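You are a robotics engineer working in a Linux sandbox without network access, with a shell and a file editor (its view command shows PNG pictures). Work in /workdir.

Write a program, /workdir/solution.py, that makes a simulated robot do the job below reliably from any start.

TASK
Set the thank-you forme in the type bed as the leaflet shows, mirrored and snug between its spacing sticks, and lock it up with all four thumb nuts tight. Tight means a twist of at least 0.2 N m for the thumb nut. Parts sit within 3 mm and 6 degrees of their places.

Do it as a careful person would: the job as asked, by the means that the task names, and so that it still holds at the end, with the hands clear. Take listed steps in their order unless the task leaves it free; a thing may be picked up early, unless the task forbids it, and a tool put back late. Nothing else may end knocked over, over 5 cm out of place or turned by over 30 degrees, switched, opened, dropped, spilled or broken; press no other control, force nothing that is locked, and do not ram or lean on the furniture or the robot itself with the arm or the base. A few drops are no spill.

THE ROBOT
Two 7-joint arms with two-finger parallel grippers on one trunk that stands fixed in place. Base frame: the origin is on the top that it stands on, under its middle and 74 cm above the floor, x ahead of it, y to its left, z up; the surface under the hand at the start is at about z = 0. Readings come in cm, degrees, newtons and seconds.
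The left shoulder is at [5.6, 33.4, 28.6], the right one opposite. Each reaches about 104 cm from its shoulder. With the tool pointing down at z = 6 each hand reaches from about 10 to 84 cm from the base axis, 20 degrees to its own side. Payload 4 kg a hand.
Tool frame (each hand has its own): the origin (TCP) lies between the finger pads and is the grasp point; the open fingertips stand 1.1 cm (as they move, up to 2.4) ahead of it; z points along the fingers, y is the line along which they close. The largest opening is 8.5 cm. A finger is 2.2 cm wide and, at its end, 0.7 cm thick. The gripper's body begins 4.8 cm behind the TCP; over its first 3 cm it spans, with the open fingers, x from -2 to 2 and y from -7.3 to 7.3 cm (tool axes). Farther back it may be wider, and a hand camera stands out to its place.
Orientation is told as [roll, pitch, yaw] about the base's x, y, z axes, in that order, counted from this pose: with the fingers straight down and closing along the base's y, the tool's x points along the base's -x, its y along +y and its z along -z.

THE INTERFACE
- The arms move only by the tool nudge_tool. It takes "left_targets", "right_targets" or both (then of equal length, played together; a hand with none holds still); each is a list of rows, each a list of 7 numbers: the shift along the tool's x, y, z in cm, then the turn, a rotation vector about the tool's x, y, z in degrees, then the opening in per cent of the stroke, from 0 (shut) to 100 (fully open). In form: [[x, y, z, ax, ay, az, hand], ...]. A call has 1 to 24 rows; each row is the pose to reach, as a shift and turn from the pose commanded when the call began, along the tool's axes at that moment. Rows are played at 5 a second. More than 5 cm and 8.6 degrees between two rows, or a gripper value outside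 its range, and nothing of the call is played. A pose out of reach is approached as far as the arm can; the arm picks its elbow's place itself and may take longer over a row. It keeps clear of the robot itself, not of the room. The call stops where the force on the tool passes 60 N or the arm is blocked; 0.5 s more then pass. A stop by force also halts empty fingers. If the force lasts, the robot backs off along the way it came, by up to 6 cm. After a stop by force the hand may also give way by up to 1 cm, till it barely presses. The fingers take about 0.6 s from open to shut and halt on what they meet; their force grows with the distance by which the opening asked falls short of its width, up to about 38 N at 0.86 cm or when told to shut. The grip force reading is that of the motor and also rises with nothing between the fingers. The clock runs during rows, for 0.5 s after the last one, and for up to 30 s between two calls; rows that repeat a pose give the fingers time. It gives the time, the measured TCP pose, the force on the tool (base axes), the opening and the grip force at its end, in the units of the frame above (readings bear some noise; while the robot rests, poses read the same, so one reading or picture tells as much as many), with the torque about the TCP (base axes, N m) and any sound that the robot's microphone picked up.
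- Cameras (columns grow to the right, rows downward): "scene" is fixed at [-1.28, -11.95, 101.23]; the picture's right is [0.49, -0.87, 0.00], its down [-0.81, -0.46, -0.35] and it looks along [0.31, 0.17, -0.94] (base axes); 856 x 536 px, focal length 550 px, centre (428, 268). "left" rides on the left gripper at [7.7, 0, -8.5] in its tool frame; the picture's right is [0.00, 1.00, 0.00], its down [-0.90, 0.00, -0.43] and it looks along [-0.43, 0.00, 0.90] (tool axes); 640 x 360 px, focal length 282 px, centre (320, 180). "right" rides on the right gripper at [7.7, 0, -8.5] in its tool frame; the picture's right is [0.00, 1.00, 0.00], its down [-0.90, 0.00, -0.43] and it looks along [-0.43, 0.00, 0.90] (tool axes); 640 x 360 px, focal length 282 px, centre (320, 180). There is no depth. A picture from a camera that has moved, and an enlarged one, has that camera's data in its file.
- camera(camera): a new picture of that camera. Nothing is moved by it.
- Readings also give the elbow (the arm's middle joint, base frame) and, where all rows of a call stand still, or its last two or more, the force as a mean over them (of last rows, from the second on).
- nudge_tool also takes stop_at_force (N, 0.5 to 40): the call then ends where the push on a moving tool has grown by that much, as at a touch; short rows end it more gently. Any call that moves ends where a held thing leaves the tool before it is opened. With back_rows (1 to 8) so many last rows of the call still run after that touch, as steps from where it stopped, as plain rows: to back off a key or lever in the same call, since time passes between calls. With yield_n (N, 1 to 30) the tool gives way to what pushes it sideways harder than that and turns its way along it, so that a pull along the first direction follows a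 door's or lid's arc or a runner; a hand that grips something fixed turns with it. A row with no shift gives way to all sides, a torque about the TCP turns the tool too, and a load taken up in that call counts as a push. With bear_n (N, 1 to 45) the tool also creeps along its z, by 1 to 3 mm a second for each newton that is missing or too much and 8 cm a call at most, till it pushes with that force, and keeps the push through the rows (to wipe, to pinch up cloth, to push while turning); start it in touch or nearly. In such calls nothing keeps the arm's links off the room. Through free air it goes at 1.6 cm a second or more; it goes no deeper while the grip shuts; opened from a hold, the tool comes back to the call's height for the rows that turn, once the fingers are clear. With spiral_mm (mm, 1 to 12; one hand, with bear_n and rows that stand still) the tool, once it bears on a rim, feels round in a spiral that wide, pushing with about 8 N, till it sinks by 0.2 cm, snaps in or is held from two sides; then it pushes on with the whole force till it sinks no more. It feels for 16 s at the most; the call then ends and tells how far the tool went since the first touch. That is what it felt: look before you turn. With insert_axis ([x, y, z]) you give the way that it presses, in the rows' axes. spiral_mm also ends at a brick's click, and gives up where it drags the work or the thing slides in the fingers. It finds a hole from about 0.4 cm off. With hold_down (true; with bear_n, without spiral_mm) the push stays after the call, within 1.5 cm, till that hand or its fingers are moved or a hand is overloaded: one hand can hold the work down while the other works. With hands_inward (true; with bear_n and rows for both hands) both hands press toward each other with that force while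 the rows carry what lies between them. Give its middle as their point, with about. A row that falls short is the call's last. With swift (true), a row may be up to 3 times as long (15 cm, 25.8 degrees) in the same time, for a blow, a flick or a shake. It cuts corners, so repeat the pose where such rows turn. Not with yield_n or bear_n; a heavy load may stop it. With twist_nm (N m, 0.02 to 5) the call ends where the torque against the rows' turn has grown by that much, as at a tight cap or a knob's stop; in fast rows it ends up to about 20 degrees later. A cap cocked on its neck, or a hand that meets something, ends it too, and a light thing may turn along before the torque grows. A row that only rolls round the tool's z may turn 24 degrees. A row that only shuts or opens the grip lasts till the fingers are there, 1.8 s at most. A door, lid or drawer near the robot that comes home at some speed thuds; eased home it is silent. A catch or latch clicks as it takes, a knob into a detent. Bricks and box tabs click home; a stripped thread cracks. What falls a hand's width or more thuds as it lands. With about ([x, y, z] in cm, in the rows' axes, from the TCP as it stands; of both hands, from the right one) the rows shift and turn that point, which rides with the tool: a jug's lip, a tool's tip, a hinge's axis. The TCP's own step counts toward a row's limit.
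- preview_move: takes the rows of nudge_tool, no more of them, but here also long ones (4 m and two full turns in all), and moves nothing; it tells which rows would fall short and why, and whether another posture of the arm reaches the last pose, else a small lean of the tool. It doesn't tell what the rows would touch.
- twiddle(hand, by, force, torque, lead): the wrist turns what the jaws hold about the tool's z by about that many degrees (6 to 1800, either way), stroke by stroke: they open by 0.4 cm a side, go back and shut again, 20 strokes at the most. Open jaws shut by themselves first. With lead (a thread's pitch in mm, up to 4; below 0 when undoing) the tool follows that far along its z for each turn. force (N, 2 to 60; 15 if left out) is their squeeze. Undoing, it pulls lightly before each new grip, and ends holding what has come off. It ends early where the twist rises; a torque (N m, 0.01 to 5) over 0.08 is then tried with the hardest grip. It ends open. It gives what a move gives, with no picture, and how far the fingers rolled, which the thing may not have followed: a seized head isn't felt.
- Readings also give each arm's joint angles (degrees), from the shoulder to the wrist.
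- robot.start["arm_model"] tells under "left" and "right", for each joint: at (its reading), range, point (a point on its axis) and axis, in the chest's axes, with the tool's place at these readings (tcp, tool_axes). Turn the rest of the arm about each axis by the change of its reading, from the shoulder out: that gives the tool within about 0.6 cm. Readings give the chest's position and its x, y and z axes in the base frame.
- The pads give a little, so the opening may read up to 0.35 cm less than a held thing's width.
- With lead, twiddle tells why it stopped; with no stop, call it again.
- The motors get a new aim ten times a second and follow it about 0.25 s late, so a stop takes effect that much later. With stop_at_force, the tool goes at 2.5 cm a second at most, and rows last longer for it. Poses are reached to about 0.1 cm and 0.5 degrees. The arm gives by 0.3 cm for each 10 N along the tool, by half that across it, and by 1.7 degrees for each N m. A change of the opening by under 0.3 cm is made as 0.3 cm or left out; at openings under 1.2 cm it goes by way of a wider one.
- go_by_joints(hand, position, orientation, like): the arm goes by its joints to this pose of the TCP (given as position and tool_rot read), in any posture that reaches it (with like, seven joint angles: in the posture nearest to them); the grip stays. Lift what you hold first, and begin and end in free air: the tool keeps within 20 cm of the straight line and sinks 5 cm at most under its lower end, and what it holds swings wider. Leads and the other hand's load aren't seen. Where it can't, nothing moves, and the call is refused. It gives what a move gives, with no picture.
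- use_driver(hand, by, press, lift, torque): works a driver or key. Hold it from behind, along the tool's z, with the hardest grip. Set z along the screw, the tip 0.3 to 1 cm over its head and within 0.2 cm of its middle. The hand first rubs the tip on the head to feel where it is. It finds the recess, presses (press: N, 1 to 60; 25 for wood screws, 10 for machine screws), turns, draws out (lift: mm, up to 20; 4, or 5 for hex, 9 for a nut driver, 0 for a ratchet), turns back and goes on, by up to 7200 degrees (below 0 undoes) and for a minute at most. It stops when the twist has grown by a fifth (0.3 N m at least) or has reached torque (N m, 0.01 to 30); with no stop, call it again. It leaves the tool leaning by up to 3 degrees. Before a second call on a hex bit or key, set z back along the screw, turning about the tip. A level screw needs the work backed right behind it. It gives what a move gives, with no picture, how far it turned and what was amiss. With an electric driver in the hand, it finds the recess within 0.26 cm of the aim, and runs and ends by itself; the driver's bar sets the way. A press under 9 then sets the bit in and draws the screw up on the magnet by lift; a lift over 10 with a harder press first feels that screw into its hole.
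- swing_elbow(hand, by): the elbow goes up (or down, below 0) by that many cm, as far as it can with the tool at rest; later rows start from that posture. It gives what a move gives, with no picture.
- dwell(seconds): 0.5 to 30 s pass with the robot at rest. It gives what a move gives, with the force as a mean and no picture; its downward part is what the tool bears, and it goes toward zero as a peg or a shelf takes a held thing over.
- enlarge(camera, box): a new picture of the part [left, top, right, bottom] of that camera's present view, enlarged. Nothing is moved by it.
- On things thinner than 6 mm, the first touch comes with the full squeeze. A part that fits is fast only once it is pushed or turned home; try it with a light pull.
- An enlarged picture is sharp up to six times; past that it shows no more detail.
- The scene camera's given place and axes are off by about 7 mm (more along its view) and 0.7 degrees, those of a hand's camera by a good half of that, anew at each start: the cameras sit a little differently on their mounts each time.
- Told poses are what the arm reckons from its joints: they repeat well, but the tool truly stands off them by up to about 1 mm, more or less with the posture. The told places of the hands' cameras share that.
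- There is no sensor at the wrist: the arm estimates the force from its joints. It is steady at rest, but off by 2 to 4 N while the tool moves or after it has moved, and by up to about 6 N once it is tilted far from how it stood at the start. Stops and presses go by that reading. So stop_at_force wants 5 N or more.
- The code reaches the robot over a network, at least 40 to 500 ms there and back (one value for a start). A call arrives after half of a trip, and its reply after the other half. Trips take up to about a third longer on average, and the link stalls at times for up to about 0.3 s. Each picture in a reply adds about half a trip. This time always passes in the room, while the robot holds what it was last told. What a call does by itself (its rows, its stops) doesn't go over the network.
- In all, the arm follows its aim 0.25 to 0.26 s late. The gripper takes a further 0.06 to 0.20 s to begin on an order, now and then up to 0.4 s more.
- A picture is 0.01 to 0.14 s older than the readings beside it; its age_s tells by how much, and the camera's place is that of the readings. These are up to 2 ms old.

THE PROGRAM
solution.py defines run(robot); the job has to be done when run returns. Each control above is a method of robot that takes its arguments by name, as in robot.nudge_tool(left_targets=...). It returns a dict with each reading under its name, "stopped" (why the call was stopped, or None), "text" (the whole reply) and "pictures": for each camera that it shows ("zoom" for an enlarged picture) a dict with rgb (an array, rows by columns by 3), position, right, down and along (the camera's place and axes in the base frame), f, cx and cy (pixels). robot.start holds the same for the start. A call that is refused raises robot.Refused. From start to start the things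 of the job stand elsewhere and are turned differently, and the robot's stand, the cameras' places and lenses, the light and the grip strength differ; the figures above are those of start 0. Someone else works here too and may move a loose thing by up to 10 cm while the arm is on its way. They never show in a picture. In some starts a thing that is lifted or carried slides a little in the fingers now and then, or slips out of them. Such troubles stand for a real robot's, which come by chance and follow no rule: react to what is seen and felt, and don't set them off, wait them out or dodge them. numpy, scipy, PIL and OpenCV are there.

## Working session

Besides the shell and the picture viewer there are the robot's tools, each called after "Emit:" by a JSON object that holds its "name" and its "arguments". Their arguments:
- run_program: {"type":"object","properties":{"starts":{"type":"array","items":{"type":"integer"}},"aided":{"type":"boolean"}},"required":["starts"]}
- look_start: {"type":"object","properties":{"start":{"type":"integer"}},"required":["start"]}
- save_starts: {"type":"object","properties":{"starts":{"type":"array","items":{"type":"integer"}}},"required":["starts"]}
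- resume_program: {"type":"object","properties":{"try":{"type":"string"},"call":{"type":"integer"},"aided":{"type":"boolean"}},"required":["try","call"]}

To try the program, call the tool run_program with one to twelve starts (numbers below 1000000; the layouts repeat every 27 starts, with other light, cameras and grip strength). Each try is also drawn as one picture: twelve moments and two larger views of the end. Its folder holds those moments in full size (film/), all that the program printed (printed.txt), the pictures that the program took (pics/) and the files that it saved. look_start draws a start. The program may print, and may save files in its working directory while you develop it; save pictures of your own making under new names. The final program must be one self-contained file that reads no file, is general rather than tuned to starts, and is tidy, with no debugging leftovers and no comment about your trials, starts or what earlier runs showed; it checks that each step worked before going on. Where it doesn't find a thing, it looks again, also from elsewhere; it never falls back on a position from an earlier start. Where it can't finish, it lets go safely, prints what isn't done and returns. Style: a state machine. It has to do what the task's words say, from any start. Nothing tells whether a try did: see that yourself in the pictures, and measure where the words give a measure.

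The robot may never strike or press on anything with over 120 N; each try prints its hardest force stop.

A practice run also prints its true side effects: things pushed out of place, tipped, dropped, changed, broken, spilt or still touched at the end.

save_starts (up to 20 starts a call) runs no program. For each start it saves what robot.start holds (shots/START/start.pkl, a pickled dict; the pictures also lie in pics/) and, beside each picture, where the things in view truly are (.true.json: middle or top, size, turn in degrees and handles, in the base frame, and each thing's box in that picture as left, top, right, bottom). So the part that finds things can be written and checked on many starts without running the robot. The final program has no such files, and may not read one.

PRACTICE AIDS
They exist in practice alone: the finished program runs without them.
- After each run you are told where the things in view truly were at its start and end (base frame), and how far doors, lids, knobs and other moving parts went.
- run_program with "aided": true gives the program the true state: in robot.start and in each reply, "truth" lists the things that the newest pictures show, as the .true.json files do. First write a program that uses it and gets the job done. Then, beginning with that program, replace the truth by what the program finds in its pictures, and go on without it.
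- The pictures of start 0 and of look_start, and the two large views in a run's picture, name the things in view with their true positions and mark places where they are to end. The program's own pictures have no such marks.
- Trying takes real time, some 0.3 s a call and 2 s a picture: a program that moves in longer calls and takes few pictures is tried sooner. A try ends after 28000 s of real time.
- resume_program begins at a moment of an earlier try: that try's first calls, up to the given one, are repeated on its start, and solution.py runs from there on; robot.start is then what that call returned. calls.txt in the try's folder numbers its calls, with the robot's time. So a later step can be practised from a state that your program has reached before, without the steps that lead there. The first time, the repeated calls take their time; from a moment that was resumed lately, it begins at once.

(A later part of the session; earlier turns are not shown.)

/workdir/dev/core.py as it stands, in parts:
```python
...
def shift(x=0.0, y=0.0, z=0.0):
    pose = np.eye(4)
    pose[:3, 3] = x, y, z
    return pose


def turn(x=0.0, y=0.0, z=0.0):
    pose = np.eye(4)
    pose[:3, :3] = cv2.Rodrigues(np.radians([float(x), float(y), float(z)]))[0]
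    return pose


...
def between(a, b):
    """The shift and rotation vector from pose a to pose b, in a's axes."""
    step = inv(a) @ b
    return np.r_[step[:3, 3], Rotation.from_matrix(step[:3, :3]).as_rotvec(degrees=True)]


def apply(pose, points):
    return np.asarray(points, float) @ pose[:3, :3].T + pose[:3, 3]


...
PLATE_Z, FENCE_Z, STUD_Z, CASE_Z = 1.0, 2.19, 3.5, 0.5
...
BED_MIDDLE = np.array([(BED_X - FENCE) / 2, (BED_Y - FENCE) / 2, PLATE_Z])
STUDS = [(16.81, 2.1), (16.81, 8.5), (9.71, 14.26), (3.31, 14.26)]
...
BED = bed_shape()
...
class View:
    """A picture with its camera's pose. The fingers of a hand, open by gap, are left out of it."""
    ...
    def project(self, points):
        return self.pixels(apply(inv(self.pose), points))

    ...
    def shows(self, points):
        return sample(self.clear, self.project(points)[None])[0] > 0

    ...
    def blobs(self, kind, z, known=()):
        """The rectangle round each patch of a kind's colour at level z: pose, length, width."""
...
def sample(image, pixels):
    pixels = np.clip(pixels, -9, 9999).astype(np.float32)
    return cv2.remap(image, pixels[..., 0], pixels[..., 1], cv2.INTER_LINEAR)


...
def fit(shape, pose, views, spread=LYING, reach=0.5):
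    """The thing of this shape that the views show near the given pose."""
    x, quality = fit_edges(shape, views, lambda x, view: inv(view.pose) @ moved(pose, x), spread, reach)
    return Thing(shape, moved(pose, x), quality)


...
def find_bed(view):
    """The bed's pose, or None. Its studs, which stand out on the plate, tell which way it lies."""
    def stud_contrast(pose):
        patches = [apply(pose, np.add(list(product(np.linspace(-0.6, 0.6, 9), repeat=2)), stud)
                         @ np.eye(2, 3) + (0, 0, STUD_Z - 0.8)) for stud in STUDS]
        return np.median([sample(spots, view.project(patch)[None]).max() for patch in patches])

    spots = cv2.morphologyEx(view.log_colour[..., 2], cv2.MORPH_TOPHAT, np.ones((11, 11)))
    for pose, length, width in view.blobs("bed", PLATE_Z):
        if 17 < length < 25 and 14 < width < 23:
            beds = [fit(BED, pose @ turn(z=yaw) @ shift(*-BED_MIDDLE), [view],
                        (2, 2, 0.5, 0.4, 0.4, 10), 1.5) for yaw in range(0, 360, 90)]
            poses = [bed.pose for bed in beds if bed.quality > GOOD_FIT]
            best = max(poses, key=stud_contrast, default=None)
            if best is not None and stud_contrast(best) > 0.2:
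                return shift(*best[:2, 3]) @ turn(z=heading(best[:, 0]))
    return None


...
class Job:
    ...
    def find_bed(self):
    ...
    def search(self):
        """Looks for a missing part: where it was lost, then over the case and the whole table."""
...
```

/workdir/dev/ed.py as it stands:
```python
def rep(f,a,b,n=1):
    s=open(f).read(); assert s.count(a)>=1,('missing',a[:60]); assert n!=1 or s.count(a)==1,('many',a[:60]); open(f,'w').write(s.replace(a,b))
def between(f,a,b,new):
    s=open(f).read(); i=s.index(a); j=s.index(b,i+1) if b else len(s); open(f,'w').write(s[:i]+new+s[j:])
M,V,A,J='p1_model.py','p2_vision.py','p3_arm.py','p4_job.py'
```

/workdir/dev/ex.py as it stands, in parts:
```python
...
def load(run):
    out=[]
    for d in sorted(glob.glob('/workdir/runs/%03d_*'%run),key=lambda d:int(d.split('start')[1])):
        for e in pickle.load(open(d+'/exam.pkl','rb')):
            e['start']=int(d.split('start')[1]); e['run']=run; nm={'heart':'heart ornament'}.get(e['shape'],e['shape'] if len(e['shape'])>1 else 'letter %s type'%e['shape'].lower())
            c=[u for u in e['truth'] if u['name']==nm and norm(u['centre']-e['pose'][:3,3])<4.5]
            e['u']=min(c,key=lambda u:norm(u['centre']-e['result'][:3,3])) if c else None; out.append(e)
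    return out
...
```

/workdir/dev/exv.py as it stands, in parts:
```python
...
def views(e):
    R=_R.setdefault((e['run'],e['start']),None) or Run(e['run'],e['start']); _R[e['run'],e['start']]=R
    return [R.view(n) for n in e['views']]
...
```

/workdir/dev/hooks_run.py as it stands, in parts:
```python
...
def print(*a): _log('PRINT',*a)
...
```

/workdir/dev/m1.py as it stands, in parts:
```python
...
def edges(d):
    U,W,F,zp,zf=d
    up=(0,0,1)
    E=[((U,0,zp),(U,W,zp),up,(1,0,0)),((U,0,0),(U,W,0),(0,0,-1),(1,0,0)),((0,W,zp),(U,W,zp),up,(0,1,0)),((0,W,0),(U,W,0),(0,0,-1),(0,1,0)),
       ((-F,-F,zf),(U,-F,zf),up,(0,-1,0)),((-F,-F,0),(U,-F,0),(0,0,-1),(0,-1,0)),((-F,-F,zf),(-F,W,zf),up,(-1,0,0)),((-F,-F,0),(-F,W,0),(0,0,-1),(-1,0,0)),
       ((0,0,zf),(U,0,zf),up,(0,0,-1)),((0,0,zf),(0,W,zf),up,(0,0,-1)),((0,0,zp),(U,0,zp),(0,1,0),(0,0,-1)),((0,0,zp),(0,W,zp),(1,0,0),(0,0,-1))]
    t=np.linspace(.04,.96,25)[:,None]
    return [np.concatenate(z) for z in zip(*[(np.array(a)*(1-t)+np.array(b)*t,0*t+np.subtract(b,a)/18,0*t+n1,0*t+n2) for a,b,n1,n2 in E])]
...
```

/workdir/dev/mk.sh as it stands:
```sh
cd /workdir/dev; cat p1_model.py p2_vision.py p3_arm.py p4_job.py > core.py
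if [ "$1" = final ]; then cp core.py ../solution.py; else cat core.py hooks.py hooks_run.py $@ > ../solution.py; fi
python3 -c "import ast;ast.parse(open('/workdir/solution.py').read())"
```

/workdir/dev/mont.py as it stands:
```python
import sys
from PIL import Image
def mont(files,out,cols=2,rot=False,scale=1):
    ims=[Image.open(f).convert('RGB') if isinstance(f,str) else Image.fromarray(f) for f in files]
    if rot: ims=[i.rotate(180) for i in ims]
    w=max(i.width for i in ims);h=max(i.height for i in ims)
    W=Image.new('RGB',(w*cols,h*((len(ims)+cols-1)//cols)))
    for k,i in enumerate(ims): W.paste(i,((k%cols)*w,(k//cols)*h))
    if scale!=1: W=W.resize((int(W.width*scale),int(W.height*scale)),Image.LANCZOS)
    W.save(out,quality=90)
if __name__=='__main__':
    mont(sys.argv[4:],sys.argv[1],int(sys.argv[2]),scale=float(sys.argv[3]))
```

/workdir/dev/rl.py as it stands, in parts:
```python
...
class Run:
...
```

View /workdir/v/a.png

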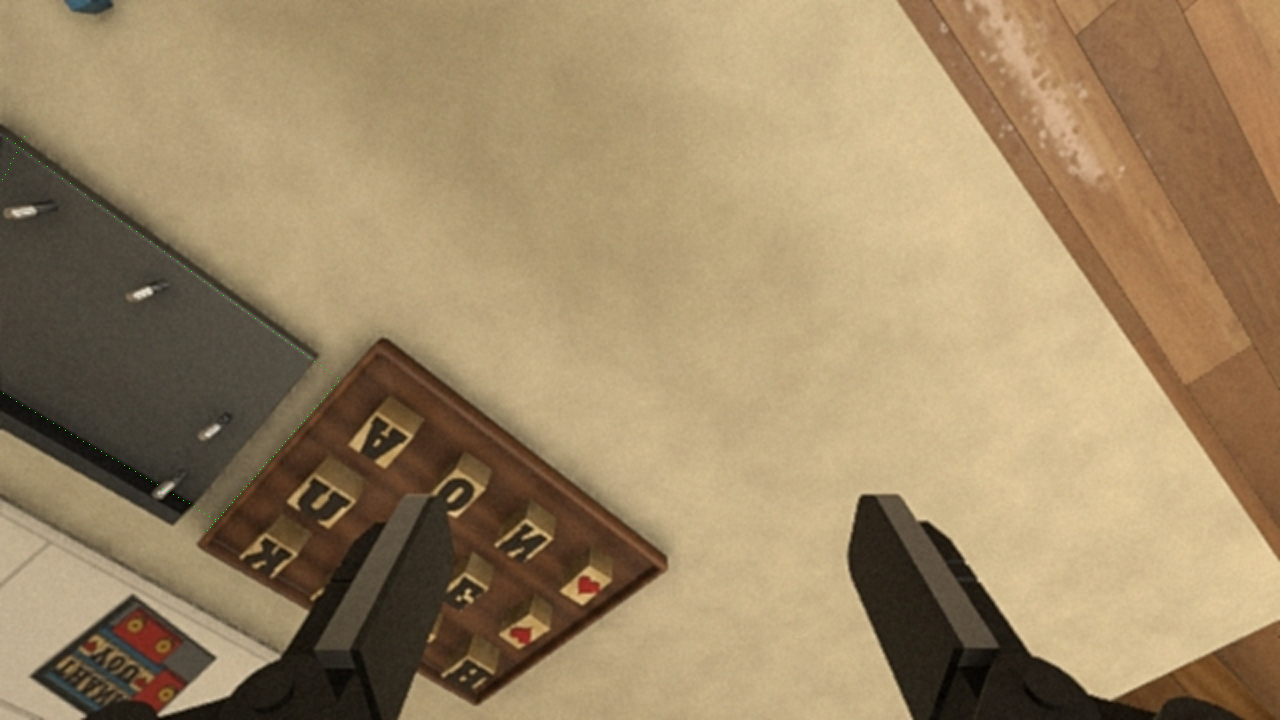

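Emit:
{"name": "save_starts", "arguments": {"starts": [81,82,83,84,85,86,87,88,89,90,91,92,93,94,95,96,97,98,99,100]}}

```text
shots/81: start.pkl, pics/000_scene.true.json, pics/000_right.true.json, pics/000_left.true.json
shots/82: start.pkl, pics/000_scene.true.json, pics/000_right.true.json, pics/000_left.true.json
shots/83: start.pkl, pics/000_scene.true.json, pics/000_right.true.json, pics/000_left.true.json
shots/84: start.pkl, pics/000_scene.true.json, pics/000_right.true.json, pics/000_left.true.json
shots/85: start.pkl, pics/000_scene.true.json, pics/000_right.true.json, pics/000_left.true.json
shots/86: start.pkl, pics/000_scene.true.json, pics/000_right.true.json, pics/000_left.true.json
shots/87: start.pkl, pics/000_scene.true.json, pics/000_right.true.json, pics/000_left.true.json
shots/88: start.pkl, pics/000_scene.true.json, pics/000_right.true.json, pics/000_left.true.json
shots/89: start.pkl, pics/000_scene.true.json, pics/000_right.true.json, pics/000_left.true.json
shots/90: start.pkl, pics/000_scene.true.json, pics/000_right.true.json, pics/000_left.true.json
shots/91: start.pkl, pics/000_scene.true.json, pics/000_right.true.json, pics/000_left.true.json
shots/92: start.pkl, pics/000_scene.true.json, pics/000_right.true.json, pics/000_left.true.json
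shots/93: start.pkl, pics/000_scene.true.json, pics/000_right.true.json, pics/000_left.true.json
shots/94: start.pkl, pics/000_scene.true.json, pics/000_right.true.json, pics/000_left.true.json
shots/95: start.pkl, pics/000_scene.true.json, pics/000_right.true.json, pics/000_left.true.json
shots/96: start.pkl, pics/000_scene.true.json, pics/000_right.true.json, pics/000_left.true.json
shots/97: start.pkl, pics/000_scene.true.json, pics/000_right.true.json, pics/000_left.true.json
shots/98: start.pkl, pics/000_scene.true.json, pics/000_right.true.json, pics/000_left.true.json
shots/99: start.pkl, pics/000_scene.true.json, pics/000_right.true.json, pics/000_left.true.json
shots/100: start.pkl, pics/000_scene.true.json, pics/000_right.true.json, pics/000_left.true.json
```

```bash
cd /workdir; ls shots | tr '\n' ' '; ls shots/81 shots/81/pics; cat dev/lay.py | head -30; df -h /workdir | tail -1
```

```text
0 1 10 100 11 12 13 14 15 16 17 18 19 2 3 4 5 6 7 8 81 82 83 84 85 86 87 88 89 9 90 91 92 93 94 95 96 97 98 99 shots/81:
pics
start.pkl

shots/81/pics:
000_left.json
000_left.png
000_left.true.json
000_right.json
000_right.png
000_right.true.json
000_scene.json
000_scene.png
000_scene.true.json
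from core import *
import pickle,json,glob
out={}
for k in range(20):
    s=pickle.load(open('/workdir/shots/%d/start.pkl'%k,'rb')); T=[]; bed=None; vs=[]
    for c in ('scene','left','right'):
        d=json.load(open('/workdir/shots/%d/pics/000_%s.true.json'%(k,c))); d=d if isinstance(d,list) else d['things']
        for t in d:
            n=t['name']; n=n.split()[1].upper() if n.startswith('letter') else 'heart' if 'heart' in n else n
            if (n in SORTS or n in('spacing stick','lock bar','thumb nut')) and all(norm(np.subtract(t['centre'],u[1][:3,3]))>1.5 for u in T):
                z={'spacing stick':.7,'lock bar':.65,'thumb nut':.8}.get(n,1.65)
                T.append((n,shift(*t['centre'][:2],z)@turn(z=t['yaw']+180)))
        v=View(s['pictures'][c],8.5,np.eye(4),None)
        if c=='scene': v.clear[2:-2,2:-2]=1
        pts=np.array([u[1][:3,3]*(1,1,0)+o for u in T if u[0] in('thumb nut','spacing stick') for o in ((3,0,0),(-3,0,0),(0,3,0),(0,-3,0))]); pts=pts[v.shows(pts)]
        if len(pts)<3: continue
        col=sample(v.log_colour,v.project(pts)[None])[0]; v.table_colour=np.median(col-col[:,1:2],0); vs.append(v)
    for v in vs:
        b=find_bed(v)
        if b is not None: bed=b
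    for v in vs:
        for p,l,w in v.blobs('nut',1):
            if 2<l<4.5 and (bed is None or (inv(bed)@p)[1,3]>-9) and all(apart(p,u[1])>2.5 for u in T): T.append(('thumb nut',shift(*p[:2,3],.8)))
    case=None
    for f in glob.glob('/workdir/runs/01[2-9]_start%d/snap.pkl'%k):
        sn=[x for x in pickle.load(open(f,'rb')).values()]
        bed=np.array(sn[0]['bed']); sn=[x for x in sn if x['state']=='choose']
        if sn:
            case=np.array(sn[0]['case'])
            for n,p in sn[0]['things']:
/dev/vda        252G  3.3G   78G   4% /
```

Emit:
{"name": "save_starts", "arguments": {"starts": [108,109,110,111,112,113,114,115,116,117,118,119,120,121,122,123,124,125,126,127]}}

```text
shots/108: start.pkl, pics/000_scene.true.json, pics/000_right.true.json, pics/000_left.true.json
shots/109: start.pkl, pics/000_scene.true.json, pics/000_right.true.json, pics/000_left.true.json
shots/110: start.pkl, pics/000_scene.true.json, pics/000_right.true.json, pics/000_left.true.json
shots/111: start.pkl, pics/000_scene.true.json, pics/000_right.true.json, pics/000_left.true.json
shots/112: start.pkl, pics/000_scene.true.json, pics/000_right.true.json, pics/000_left.true.json
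shots/113: start.pkl, pics/000_scene.true.json, pics/000_right.true.json, pics/000_left.true.json
shots/114: start.pkl, pics/000_scene.true.json, pics/000_right.true.json, pics/000_left.true.json
shots/115: start.pkl, pics/000_scene.true.json, pics/000_right.true.json, pics/000_left.true.json
shots/116: start.pkl, pics/000_scene.true.json, pics/000_right.true.json, pics/000_left.true.json
shots/117: start.pkl, pics/000_scene.true.json, pics/000_right.true.json, pics/000_left.true.json
shots/118: start.pkl, pics/000_scene.true.json, pics/000_right.true.json, pics/000_left.true.json
shots/119: start.pkl, pics/000_scene.true.json, pics/000_right.true.json, pics/000_left.true.json
shots/120: start.pkl, pics/000_scene.true.json, pics/000_right.true.json, pics/000_left.true.json
shots/121: start.pkl, pics/000_scene.true.json, pics/000_right.true.json, pics/000_left.true.json
shots/122: start.pkl, pics/000_scene.true.json, pics/000_right.true.json, pics/000_left.true.json
shots/123: start.pkl, pics/000_scene.true.json, pics/000_right.true.json, pics/000_left.true.json
shots/124: start.pkl, pics/000_scene.true.json, pics/000_right.true.json, pics/000_left.true.json
shots/125: start.pkl, pics/000_scene.true.json, pics/000_right.true.json, pics/000_left.true.json
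shots/126: start.pkl, pics/000_scene.true.json, pics/000_right.true.json, pics/000_left.true.json
shots/127: start.pkl, pics/000_scene.true.json, pics/000_right.true.json, pics/000_left.true.json
```

Emit:
{"name": "save_starts", "arguments": {"starts": [135,136,137,138,139,140,141,142,143,144,145,146,147,148,149,150,151,152,153,154]}}

```text
shots/135: start.pkl, pics/000_scene.true.json, pics/000_right.true.json, pics/000_left.true.json
shots/136: start.pkl, pics/000_scene.true.json, pics/000_right.true.json, pics/000_left.true.json
shots/137: start.pkl, pics/000_scene.true.json, pics/000_right.true.json, pics/000_left.true.json
shots/138: start.pkl, pics/000_scene.true.json, pics/000_right.true.json, pics/000_left.true.json
shots/139: start.pkl, pics/000_scene.true.json, pics/000_right.true.json, pics/000_left.true.json
shots/140: start.pkl, pics/000_scene.true.json, pics/000_right.true.json, pics/000_left.true.json
shots/141: start.pkl, pics/000_scene.true.json, pics/000_right.true.json, pics/000_left.true.json
shots/142: start.pkl, pics/000_scene.true.json, pics/000_right.true.json, pics/000_left.true.json
shots/143: start.pkl, pics/000_scene.true.json, pics/000_right.true.json, pics/000_left.true.json
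shots/144: start.pkl, pics/000_scene.true.json, pics/000_right.true.json, pics/000_left.true.json
shots/145: start.pkl, pics/000_scene.true.json, pics/000_right.true.json, pics/000_left.true.json
shots/146: start.pkl, pics/000_scene.true.json, pics/000_right.true.json, pics/000_left.true.json
shots/147: start.pkl, pics/000_scene.true.json, pics/000_right.true.json, pics/000_left.true.json
shots/148: start.pkl, pics/000_scene.true.json, pics/000_right.true.json, pics/000_left.true.json
shots/149: start.pkl, pics/000_scene.true.json, pics/000_right.true.json, pics/000_left.true.json
shots/150: start.pkl, pics/000_scene.true.json, pics/000_right.true.json, pics/000_left.true.json
shots/151: start.pkl, pics/000_scene.true.json, pics/000_right.true.json, pics/000_left.true.json
shots/152: start.pkl, pics/000_scene.true.json, pics/000_right.true.json, pics/000_left.true.json
shots/153: start.pkl, pics/000_scene.true.json, pics/000_right.true.json, pics/000_left.true.json
shots/154: start.pkl, pics/000_scene.true.json, pics/000_right.true.json, pics/000_left.true.json
```

```bash
cd /workdir/dev; cat > l6.py <<'EOF'
from rl import *
import re
def firstviews():
    TRUE={}; views=[]
    for d in sorted(glob.glob('/workdir/runs/0[123]*/views.pkl')):
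        n,s=map(int,re.search(r'(\d+)_start(\d+)',d).groups()); V=pickle.load(open(d,'rb')); beds=[v['bed'] for v in V if v.get('bed') is not None]
        if len(beds)<15 or n<13: continue
        TRUE[s%27]=beds[14]; r=Run(n,s)
        if len(r.f)<15 or V[0]['n']!=1: continue
        for k,m in enumerate(V[:12]):
            if m['bed'] is None or (s==63 and k<4): views.append(('r%d_%d#%d'%(n,s,m['n']),s,r.view(m['n'])))
    for d in sorted(glob.glob('/workdir/shots/*/start.pkl')):
        s=int(d.split('/')[-2]); P=pickle.load(open(d,'rb'))['pictures']
        for c in('left','right'):
            view=View(P[c],8.5); colours = view.log_colour[view.clear > 0]
            view.table_colour = np.median(colours[colours[:, 1] > np.median(colours[:, 1])] @ (np.eye(3) - [[0], [1], [0]]), axis=0)
            views.append(('s%d%s'%(s,c[0]),s,view))
    return [(n,TRUE[s%27],v) for n,s,v in views]
if __name__=='__main__':
    rows=[]
    for name,true,view in firstviews():
        spots = cv2.morphologyEx(view.log_colour[..., 2], cv2.MORPH_TOPHAT, np.ones((11, 11)))
        def sc(pose):
            patches = [apply(pose, np.add(list(product(np.linspace(-0.6, 0.6, 9), repeat=2)), stud) @ np.eye(2, 3) + (0, 0, STUD_Z - 0.8)) for stud in STUDS]
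            return np.sort([sample(spots, view.project(patch)[None]).max() for patch in patches])
        for pose, length, width in view.blobs("bed", PLATE_Z):
            if 17 < length < 25 and 14 < width < 23:
                for yaw in range(0,360,90):
                    b=fit(BED, pose @ turn(z=yaw) @ shift(*-BED_MIDDLE), [view],(2, 2, 0.5, 0.4, 0.4, 10), 1.5); e=between(true,b.pose)
                    rows.append((name,norm(e[:2])<2 and abs(e[5])<4,b.quality,view.shows(apply(b.pose,BED.edges[:,0])).mean(),*sc(b.pose)))
    pickle.dump(rows,open('/tmp/rows.pkl','wb'))
    good=np.array([r[2:] for r in rows if r[1]]); bad=np.array([r[2:] for r in rows if not r[1] and r[2]>0.6])
    print(len(good),len(bad)); np.set_printoptions(precision=2,suppress=True)
    print(np.percentile(good,[0,5,10,25,50],axis=0)); print(np.percentile(bad,[50,90,95,99,100],axis=0))
    for r in rows:
        if not r[1] and r[2]>0.6 and r[5]+r[6]>0.3: print(r[0],np.array(r[2:]))
EOF
python3 l6.py
```

```text
81 130
[[0.48 0.56 0.   0.   0.02 0.12]
 [0.62 0.59 0.01 0.02 0.33 0.45]
 [0.74 0.63 0.04 0.31 0.42 0.58]
 [0.83 0.71 0.3  0.51 0.61 0.7 ]
 [0.88 0.9  0.46 0.66 0.77 0.89]]
[[0.71 0.74 0.02 0.04 0.09 0.15]
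 [0.9  1.   0.09 0.11 0.17 0.62]
 [0.92 1.   0.11 0.13 0.2  0.78]
 [0.94 1.   0.12 0.2  0.24 1.09]
 [0.95 1.   0.14 0.22 1.16 1.27]]
r32_63#1 [0.66 0.75 0.   0.04 1.16 1.27]
s154l [0.74 1.   0.09 0.15 0.17 0.17]
s154l [0.88 0.66 0.11 0.17 0.18 0.56]
s87l [0.73 0.61 0.   0.18 0.2  0.6 ]
s88l [0.61 0.85 0.08 0.22 0.24 0.52]
s9l [0.85 0.9  0.12 0.13 0.18 0.71]
s96l [0.78 0.87 0.14 0.21 0.24 0.85]
```

```bash
cd /workdir/dev; cat > e12.py <<'EOF'
from ed import *
rep(V,'''        return np.median([sample(spots, view.project(patch)[None]).max() for patch in patches])''','''        return sorted(sample(spots, view.project(patch)[None]).max() for patch in patches)[1]''')
rep(V,"stud_contrast(best) > 0.2:","stud_contrast(best) > 0.3:")
rep(V,'''"""The bed's pose, or None. Its studs, which stand out on the plate, tell which way it lies."""''','''"""The bed's pose, or None. At least three studs have to stand out on the plate, to tell which way it lies."""''')
EOF
python3 e12.py; sh mk.sh final; cat > l7.py <<'EOF'
from l6 import *
out={}; ims=[]
for name,true,view in firstviews():
    b=find_bed(view); e=None if b is None else between(true,b)
    c='-' if b is None else 'Y' if norm(e[:2])<2 and abs(e[5])<4 else 'WRONG%s'%e.round()
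    k=re.match(r'[rs][\d_]+',name)[0]; out[k]=out.get(k,'')+c
    if k=='r24_69' and len(out[k])>2: ims.append(view.rgb.astype(np.uint8))
print(' '.join('%s:%s'%kv for kv in out.items() if kv[0][0]=='r' or 'WRONG' in kv[1]))
print(sum('Y' in v for k,v in out.items() if k[0]=='s'),'of',sum(k[0]=='s' for k in out))
mont(ims,'/workdir/v/a.png',3,scale=0.8)
for r in pickle.load(open('/tmp/rows.pkl','rb')):
    if r[1] and r[0][0]=='r' and r[5]<0.45: print(r[0],np.round(r[2:],2))
EOF
python3 l7.py
```

```text
r23_35:--Y r23_4:--Y r23_46:--Y r24_35:--Y r24_4:--Y r24_46:--Y r24_55:--Y r24_56:Y r24_57:Y r24_59:Y r24_61:Y r24_66:Y r24_67:--Y r24_69:------Y r24_71:--Y r32_54:-Y r32_59:Y r32_60:--Y r32_63:---- r32_64:-Y r32_68:Y r32_71:--Y r32_72:Y
43 of 80
r24_55#4 [0.95 0.84 0.32 0.38 0.42 0.81]
r24_69#1 [0.48 0.59 0.01 0.02 0.12 0.18]
r24_69#4 [0.95 0.59 0.   0.   0.02 0.53]
r32_54#2 [0.92 0.71 0.25 0.33 0.57 0.69]
r32_63#17 [0.75 0.73 0.23 0.27 0.33 0.45]
r32_64#1 [0.5  0.61 0.02 0.02 0.03 0.12]
```

View /workdir/v/a.png

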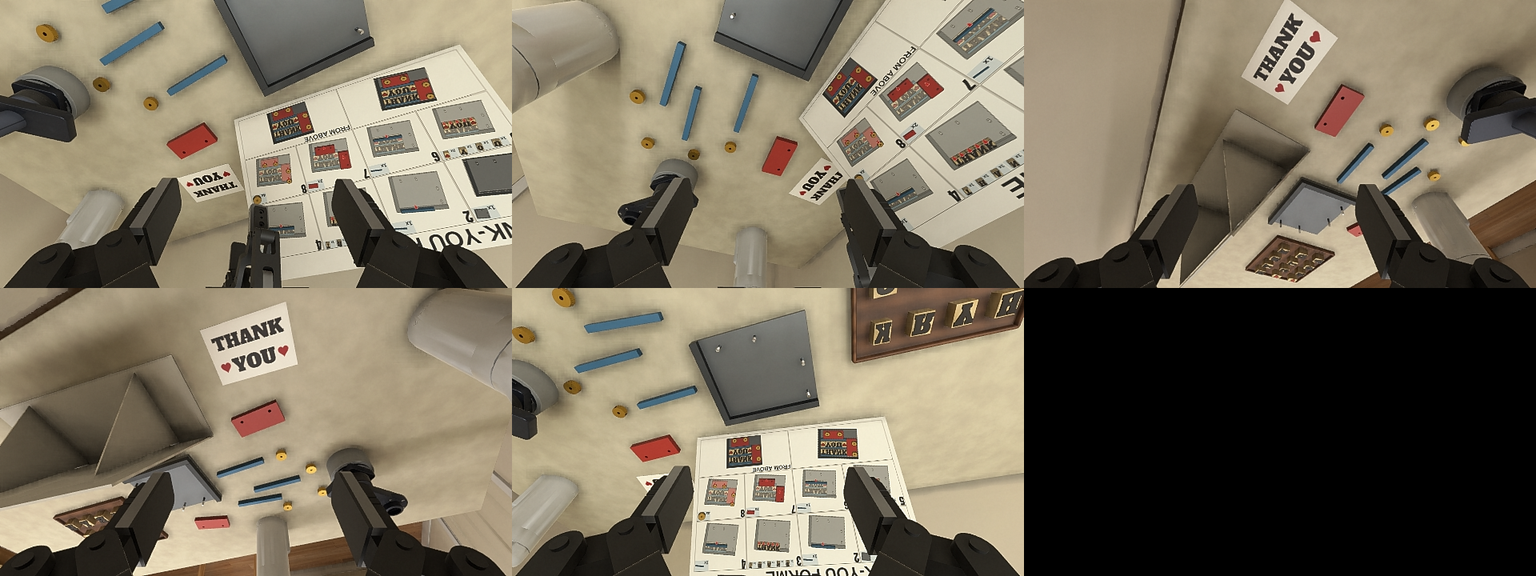

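```bash
cd /workdir/dev; wc -l p*.py; grep -n "def " p4_job.py | head -150
```

```text
  338 p1_model.py
  372 p2_vision.py
  300 p3_arm.py
  910 p4_job.py
 1920 total
7:def twins(shape, pose):
13:def deviation(shape, pose, goal):
22:def settled(thing):
32:def righted(thing):
51:    def tool(self, pose):
54:    def taking(self, pose):
59:def grips(thing, tips, leans=None, cants=(0,)):
86:def carrying_grips(thing, leans=SMALL_LEANS, cants=(0,)):
90:def touches(thing):
99:def hand_room(tool, width, opening, boxes):
133:def around(point, radius):
137:def works_at(arm, tool):
144:    def __init__(self, robot):
154:    def run(self):
170:    def placed(self, slot):
174:    def known(self, kind=None):
179:    def higher_than(self, thing):
182:    def is_new(self, thing):
185:    def lacks(self, shape):
189:    def in_bed(self, pose, margin=0):
193:    def on_table(self, pose):
197:    def floor(self, pose):
203:    def boxes(self, pose, radius=14):
210:    def remember(self, seen):
216:    def lose(self, shape, place):
222:    def doubt_forme(self):
227:    def sits_in(self, slot, thing):
233:    def before_slot(self, thing):
239:    def free_spots(self, thing):
257:    def look_at(self, point, height, unlike=()):
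277:    def look_at_bed(self, radius=0):
293:    def overlook_bed(self):
298:    def scan(self, point, height, radius, sorts):
318:    def silhouettes(self, shape, pose, views):
323:    def examine(self, shape, pose):
344:    def see_again(self, view, thing):
363:    def measure_hold(self):
372:        def local_pose(x, view):
383:    def effort(self, arm, tool):
387:    def handiest(self, ways):
394:    def plan(self, thing, options, goals, finish):
419:    def plan_fitting(self, thing):
433:    def plan_entry(self, thing):
440:    def plan_righting(self, thing):
445:    def plan_aside(self, thing, onward=lambda thing: True):
447:        def goals():
454:    def plan_drag(self, thing):
456:        def suits(goal):
466:    def plan_levelling(self, thing):
471:    def plan_approach(self, thing):
481:    def let_go(self):
487:    def pusher(self, slot, x, y, z, yaw):
491:    def reach_over(self, slot):
502:    def push_home(self, slot, offset, yaw):
519:    def thread_on(self):
533:    def reach_round_nut(self):
547:    def leave_nut(self):
554:    def find_bed(self):
568:    def find_leaflet(self):
578:    def calibrate(self):
606:    def study_leaflet(self):
618:    def find_case(self):
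627:    def survey(self):
633:    def next_step(self):
644:    def choose(self):
672:    def search(self):
697:    def approach(self):
717:    def pick(self):
732:    def carry(self):
748:    def put_down(self):
753:    def drag(self):
764:    def slide_sort(self):
774:    def push_stick(self):
783:    def tamp(self):
792:    def lay_bar(self):
801:    def start_nut(self):
807:    def spin_down(self):
821:    def tighten(self):
836:    def sees_placed(self, slot):
848:    def check(self):
860:    def accept(self):
868:    def inspect(self):
878:    def recover(self):
896:    def finish(self):
909:def run(robot):
```

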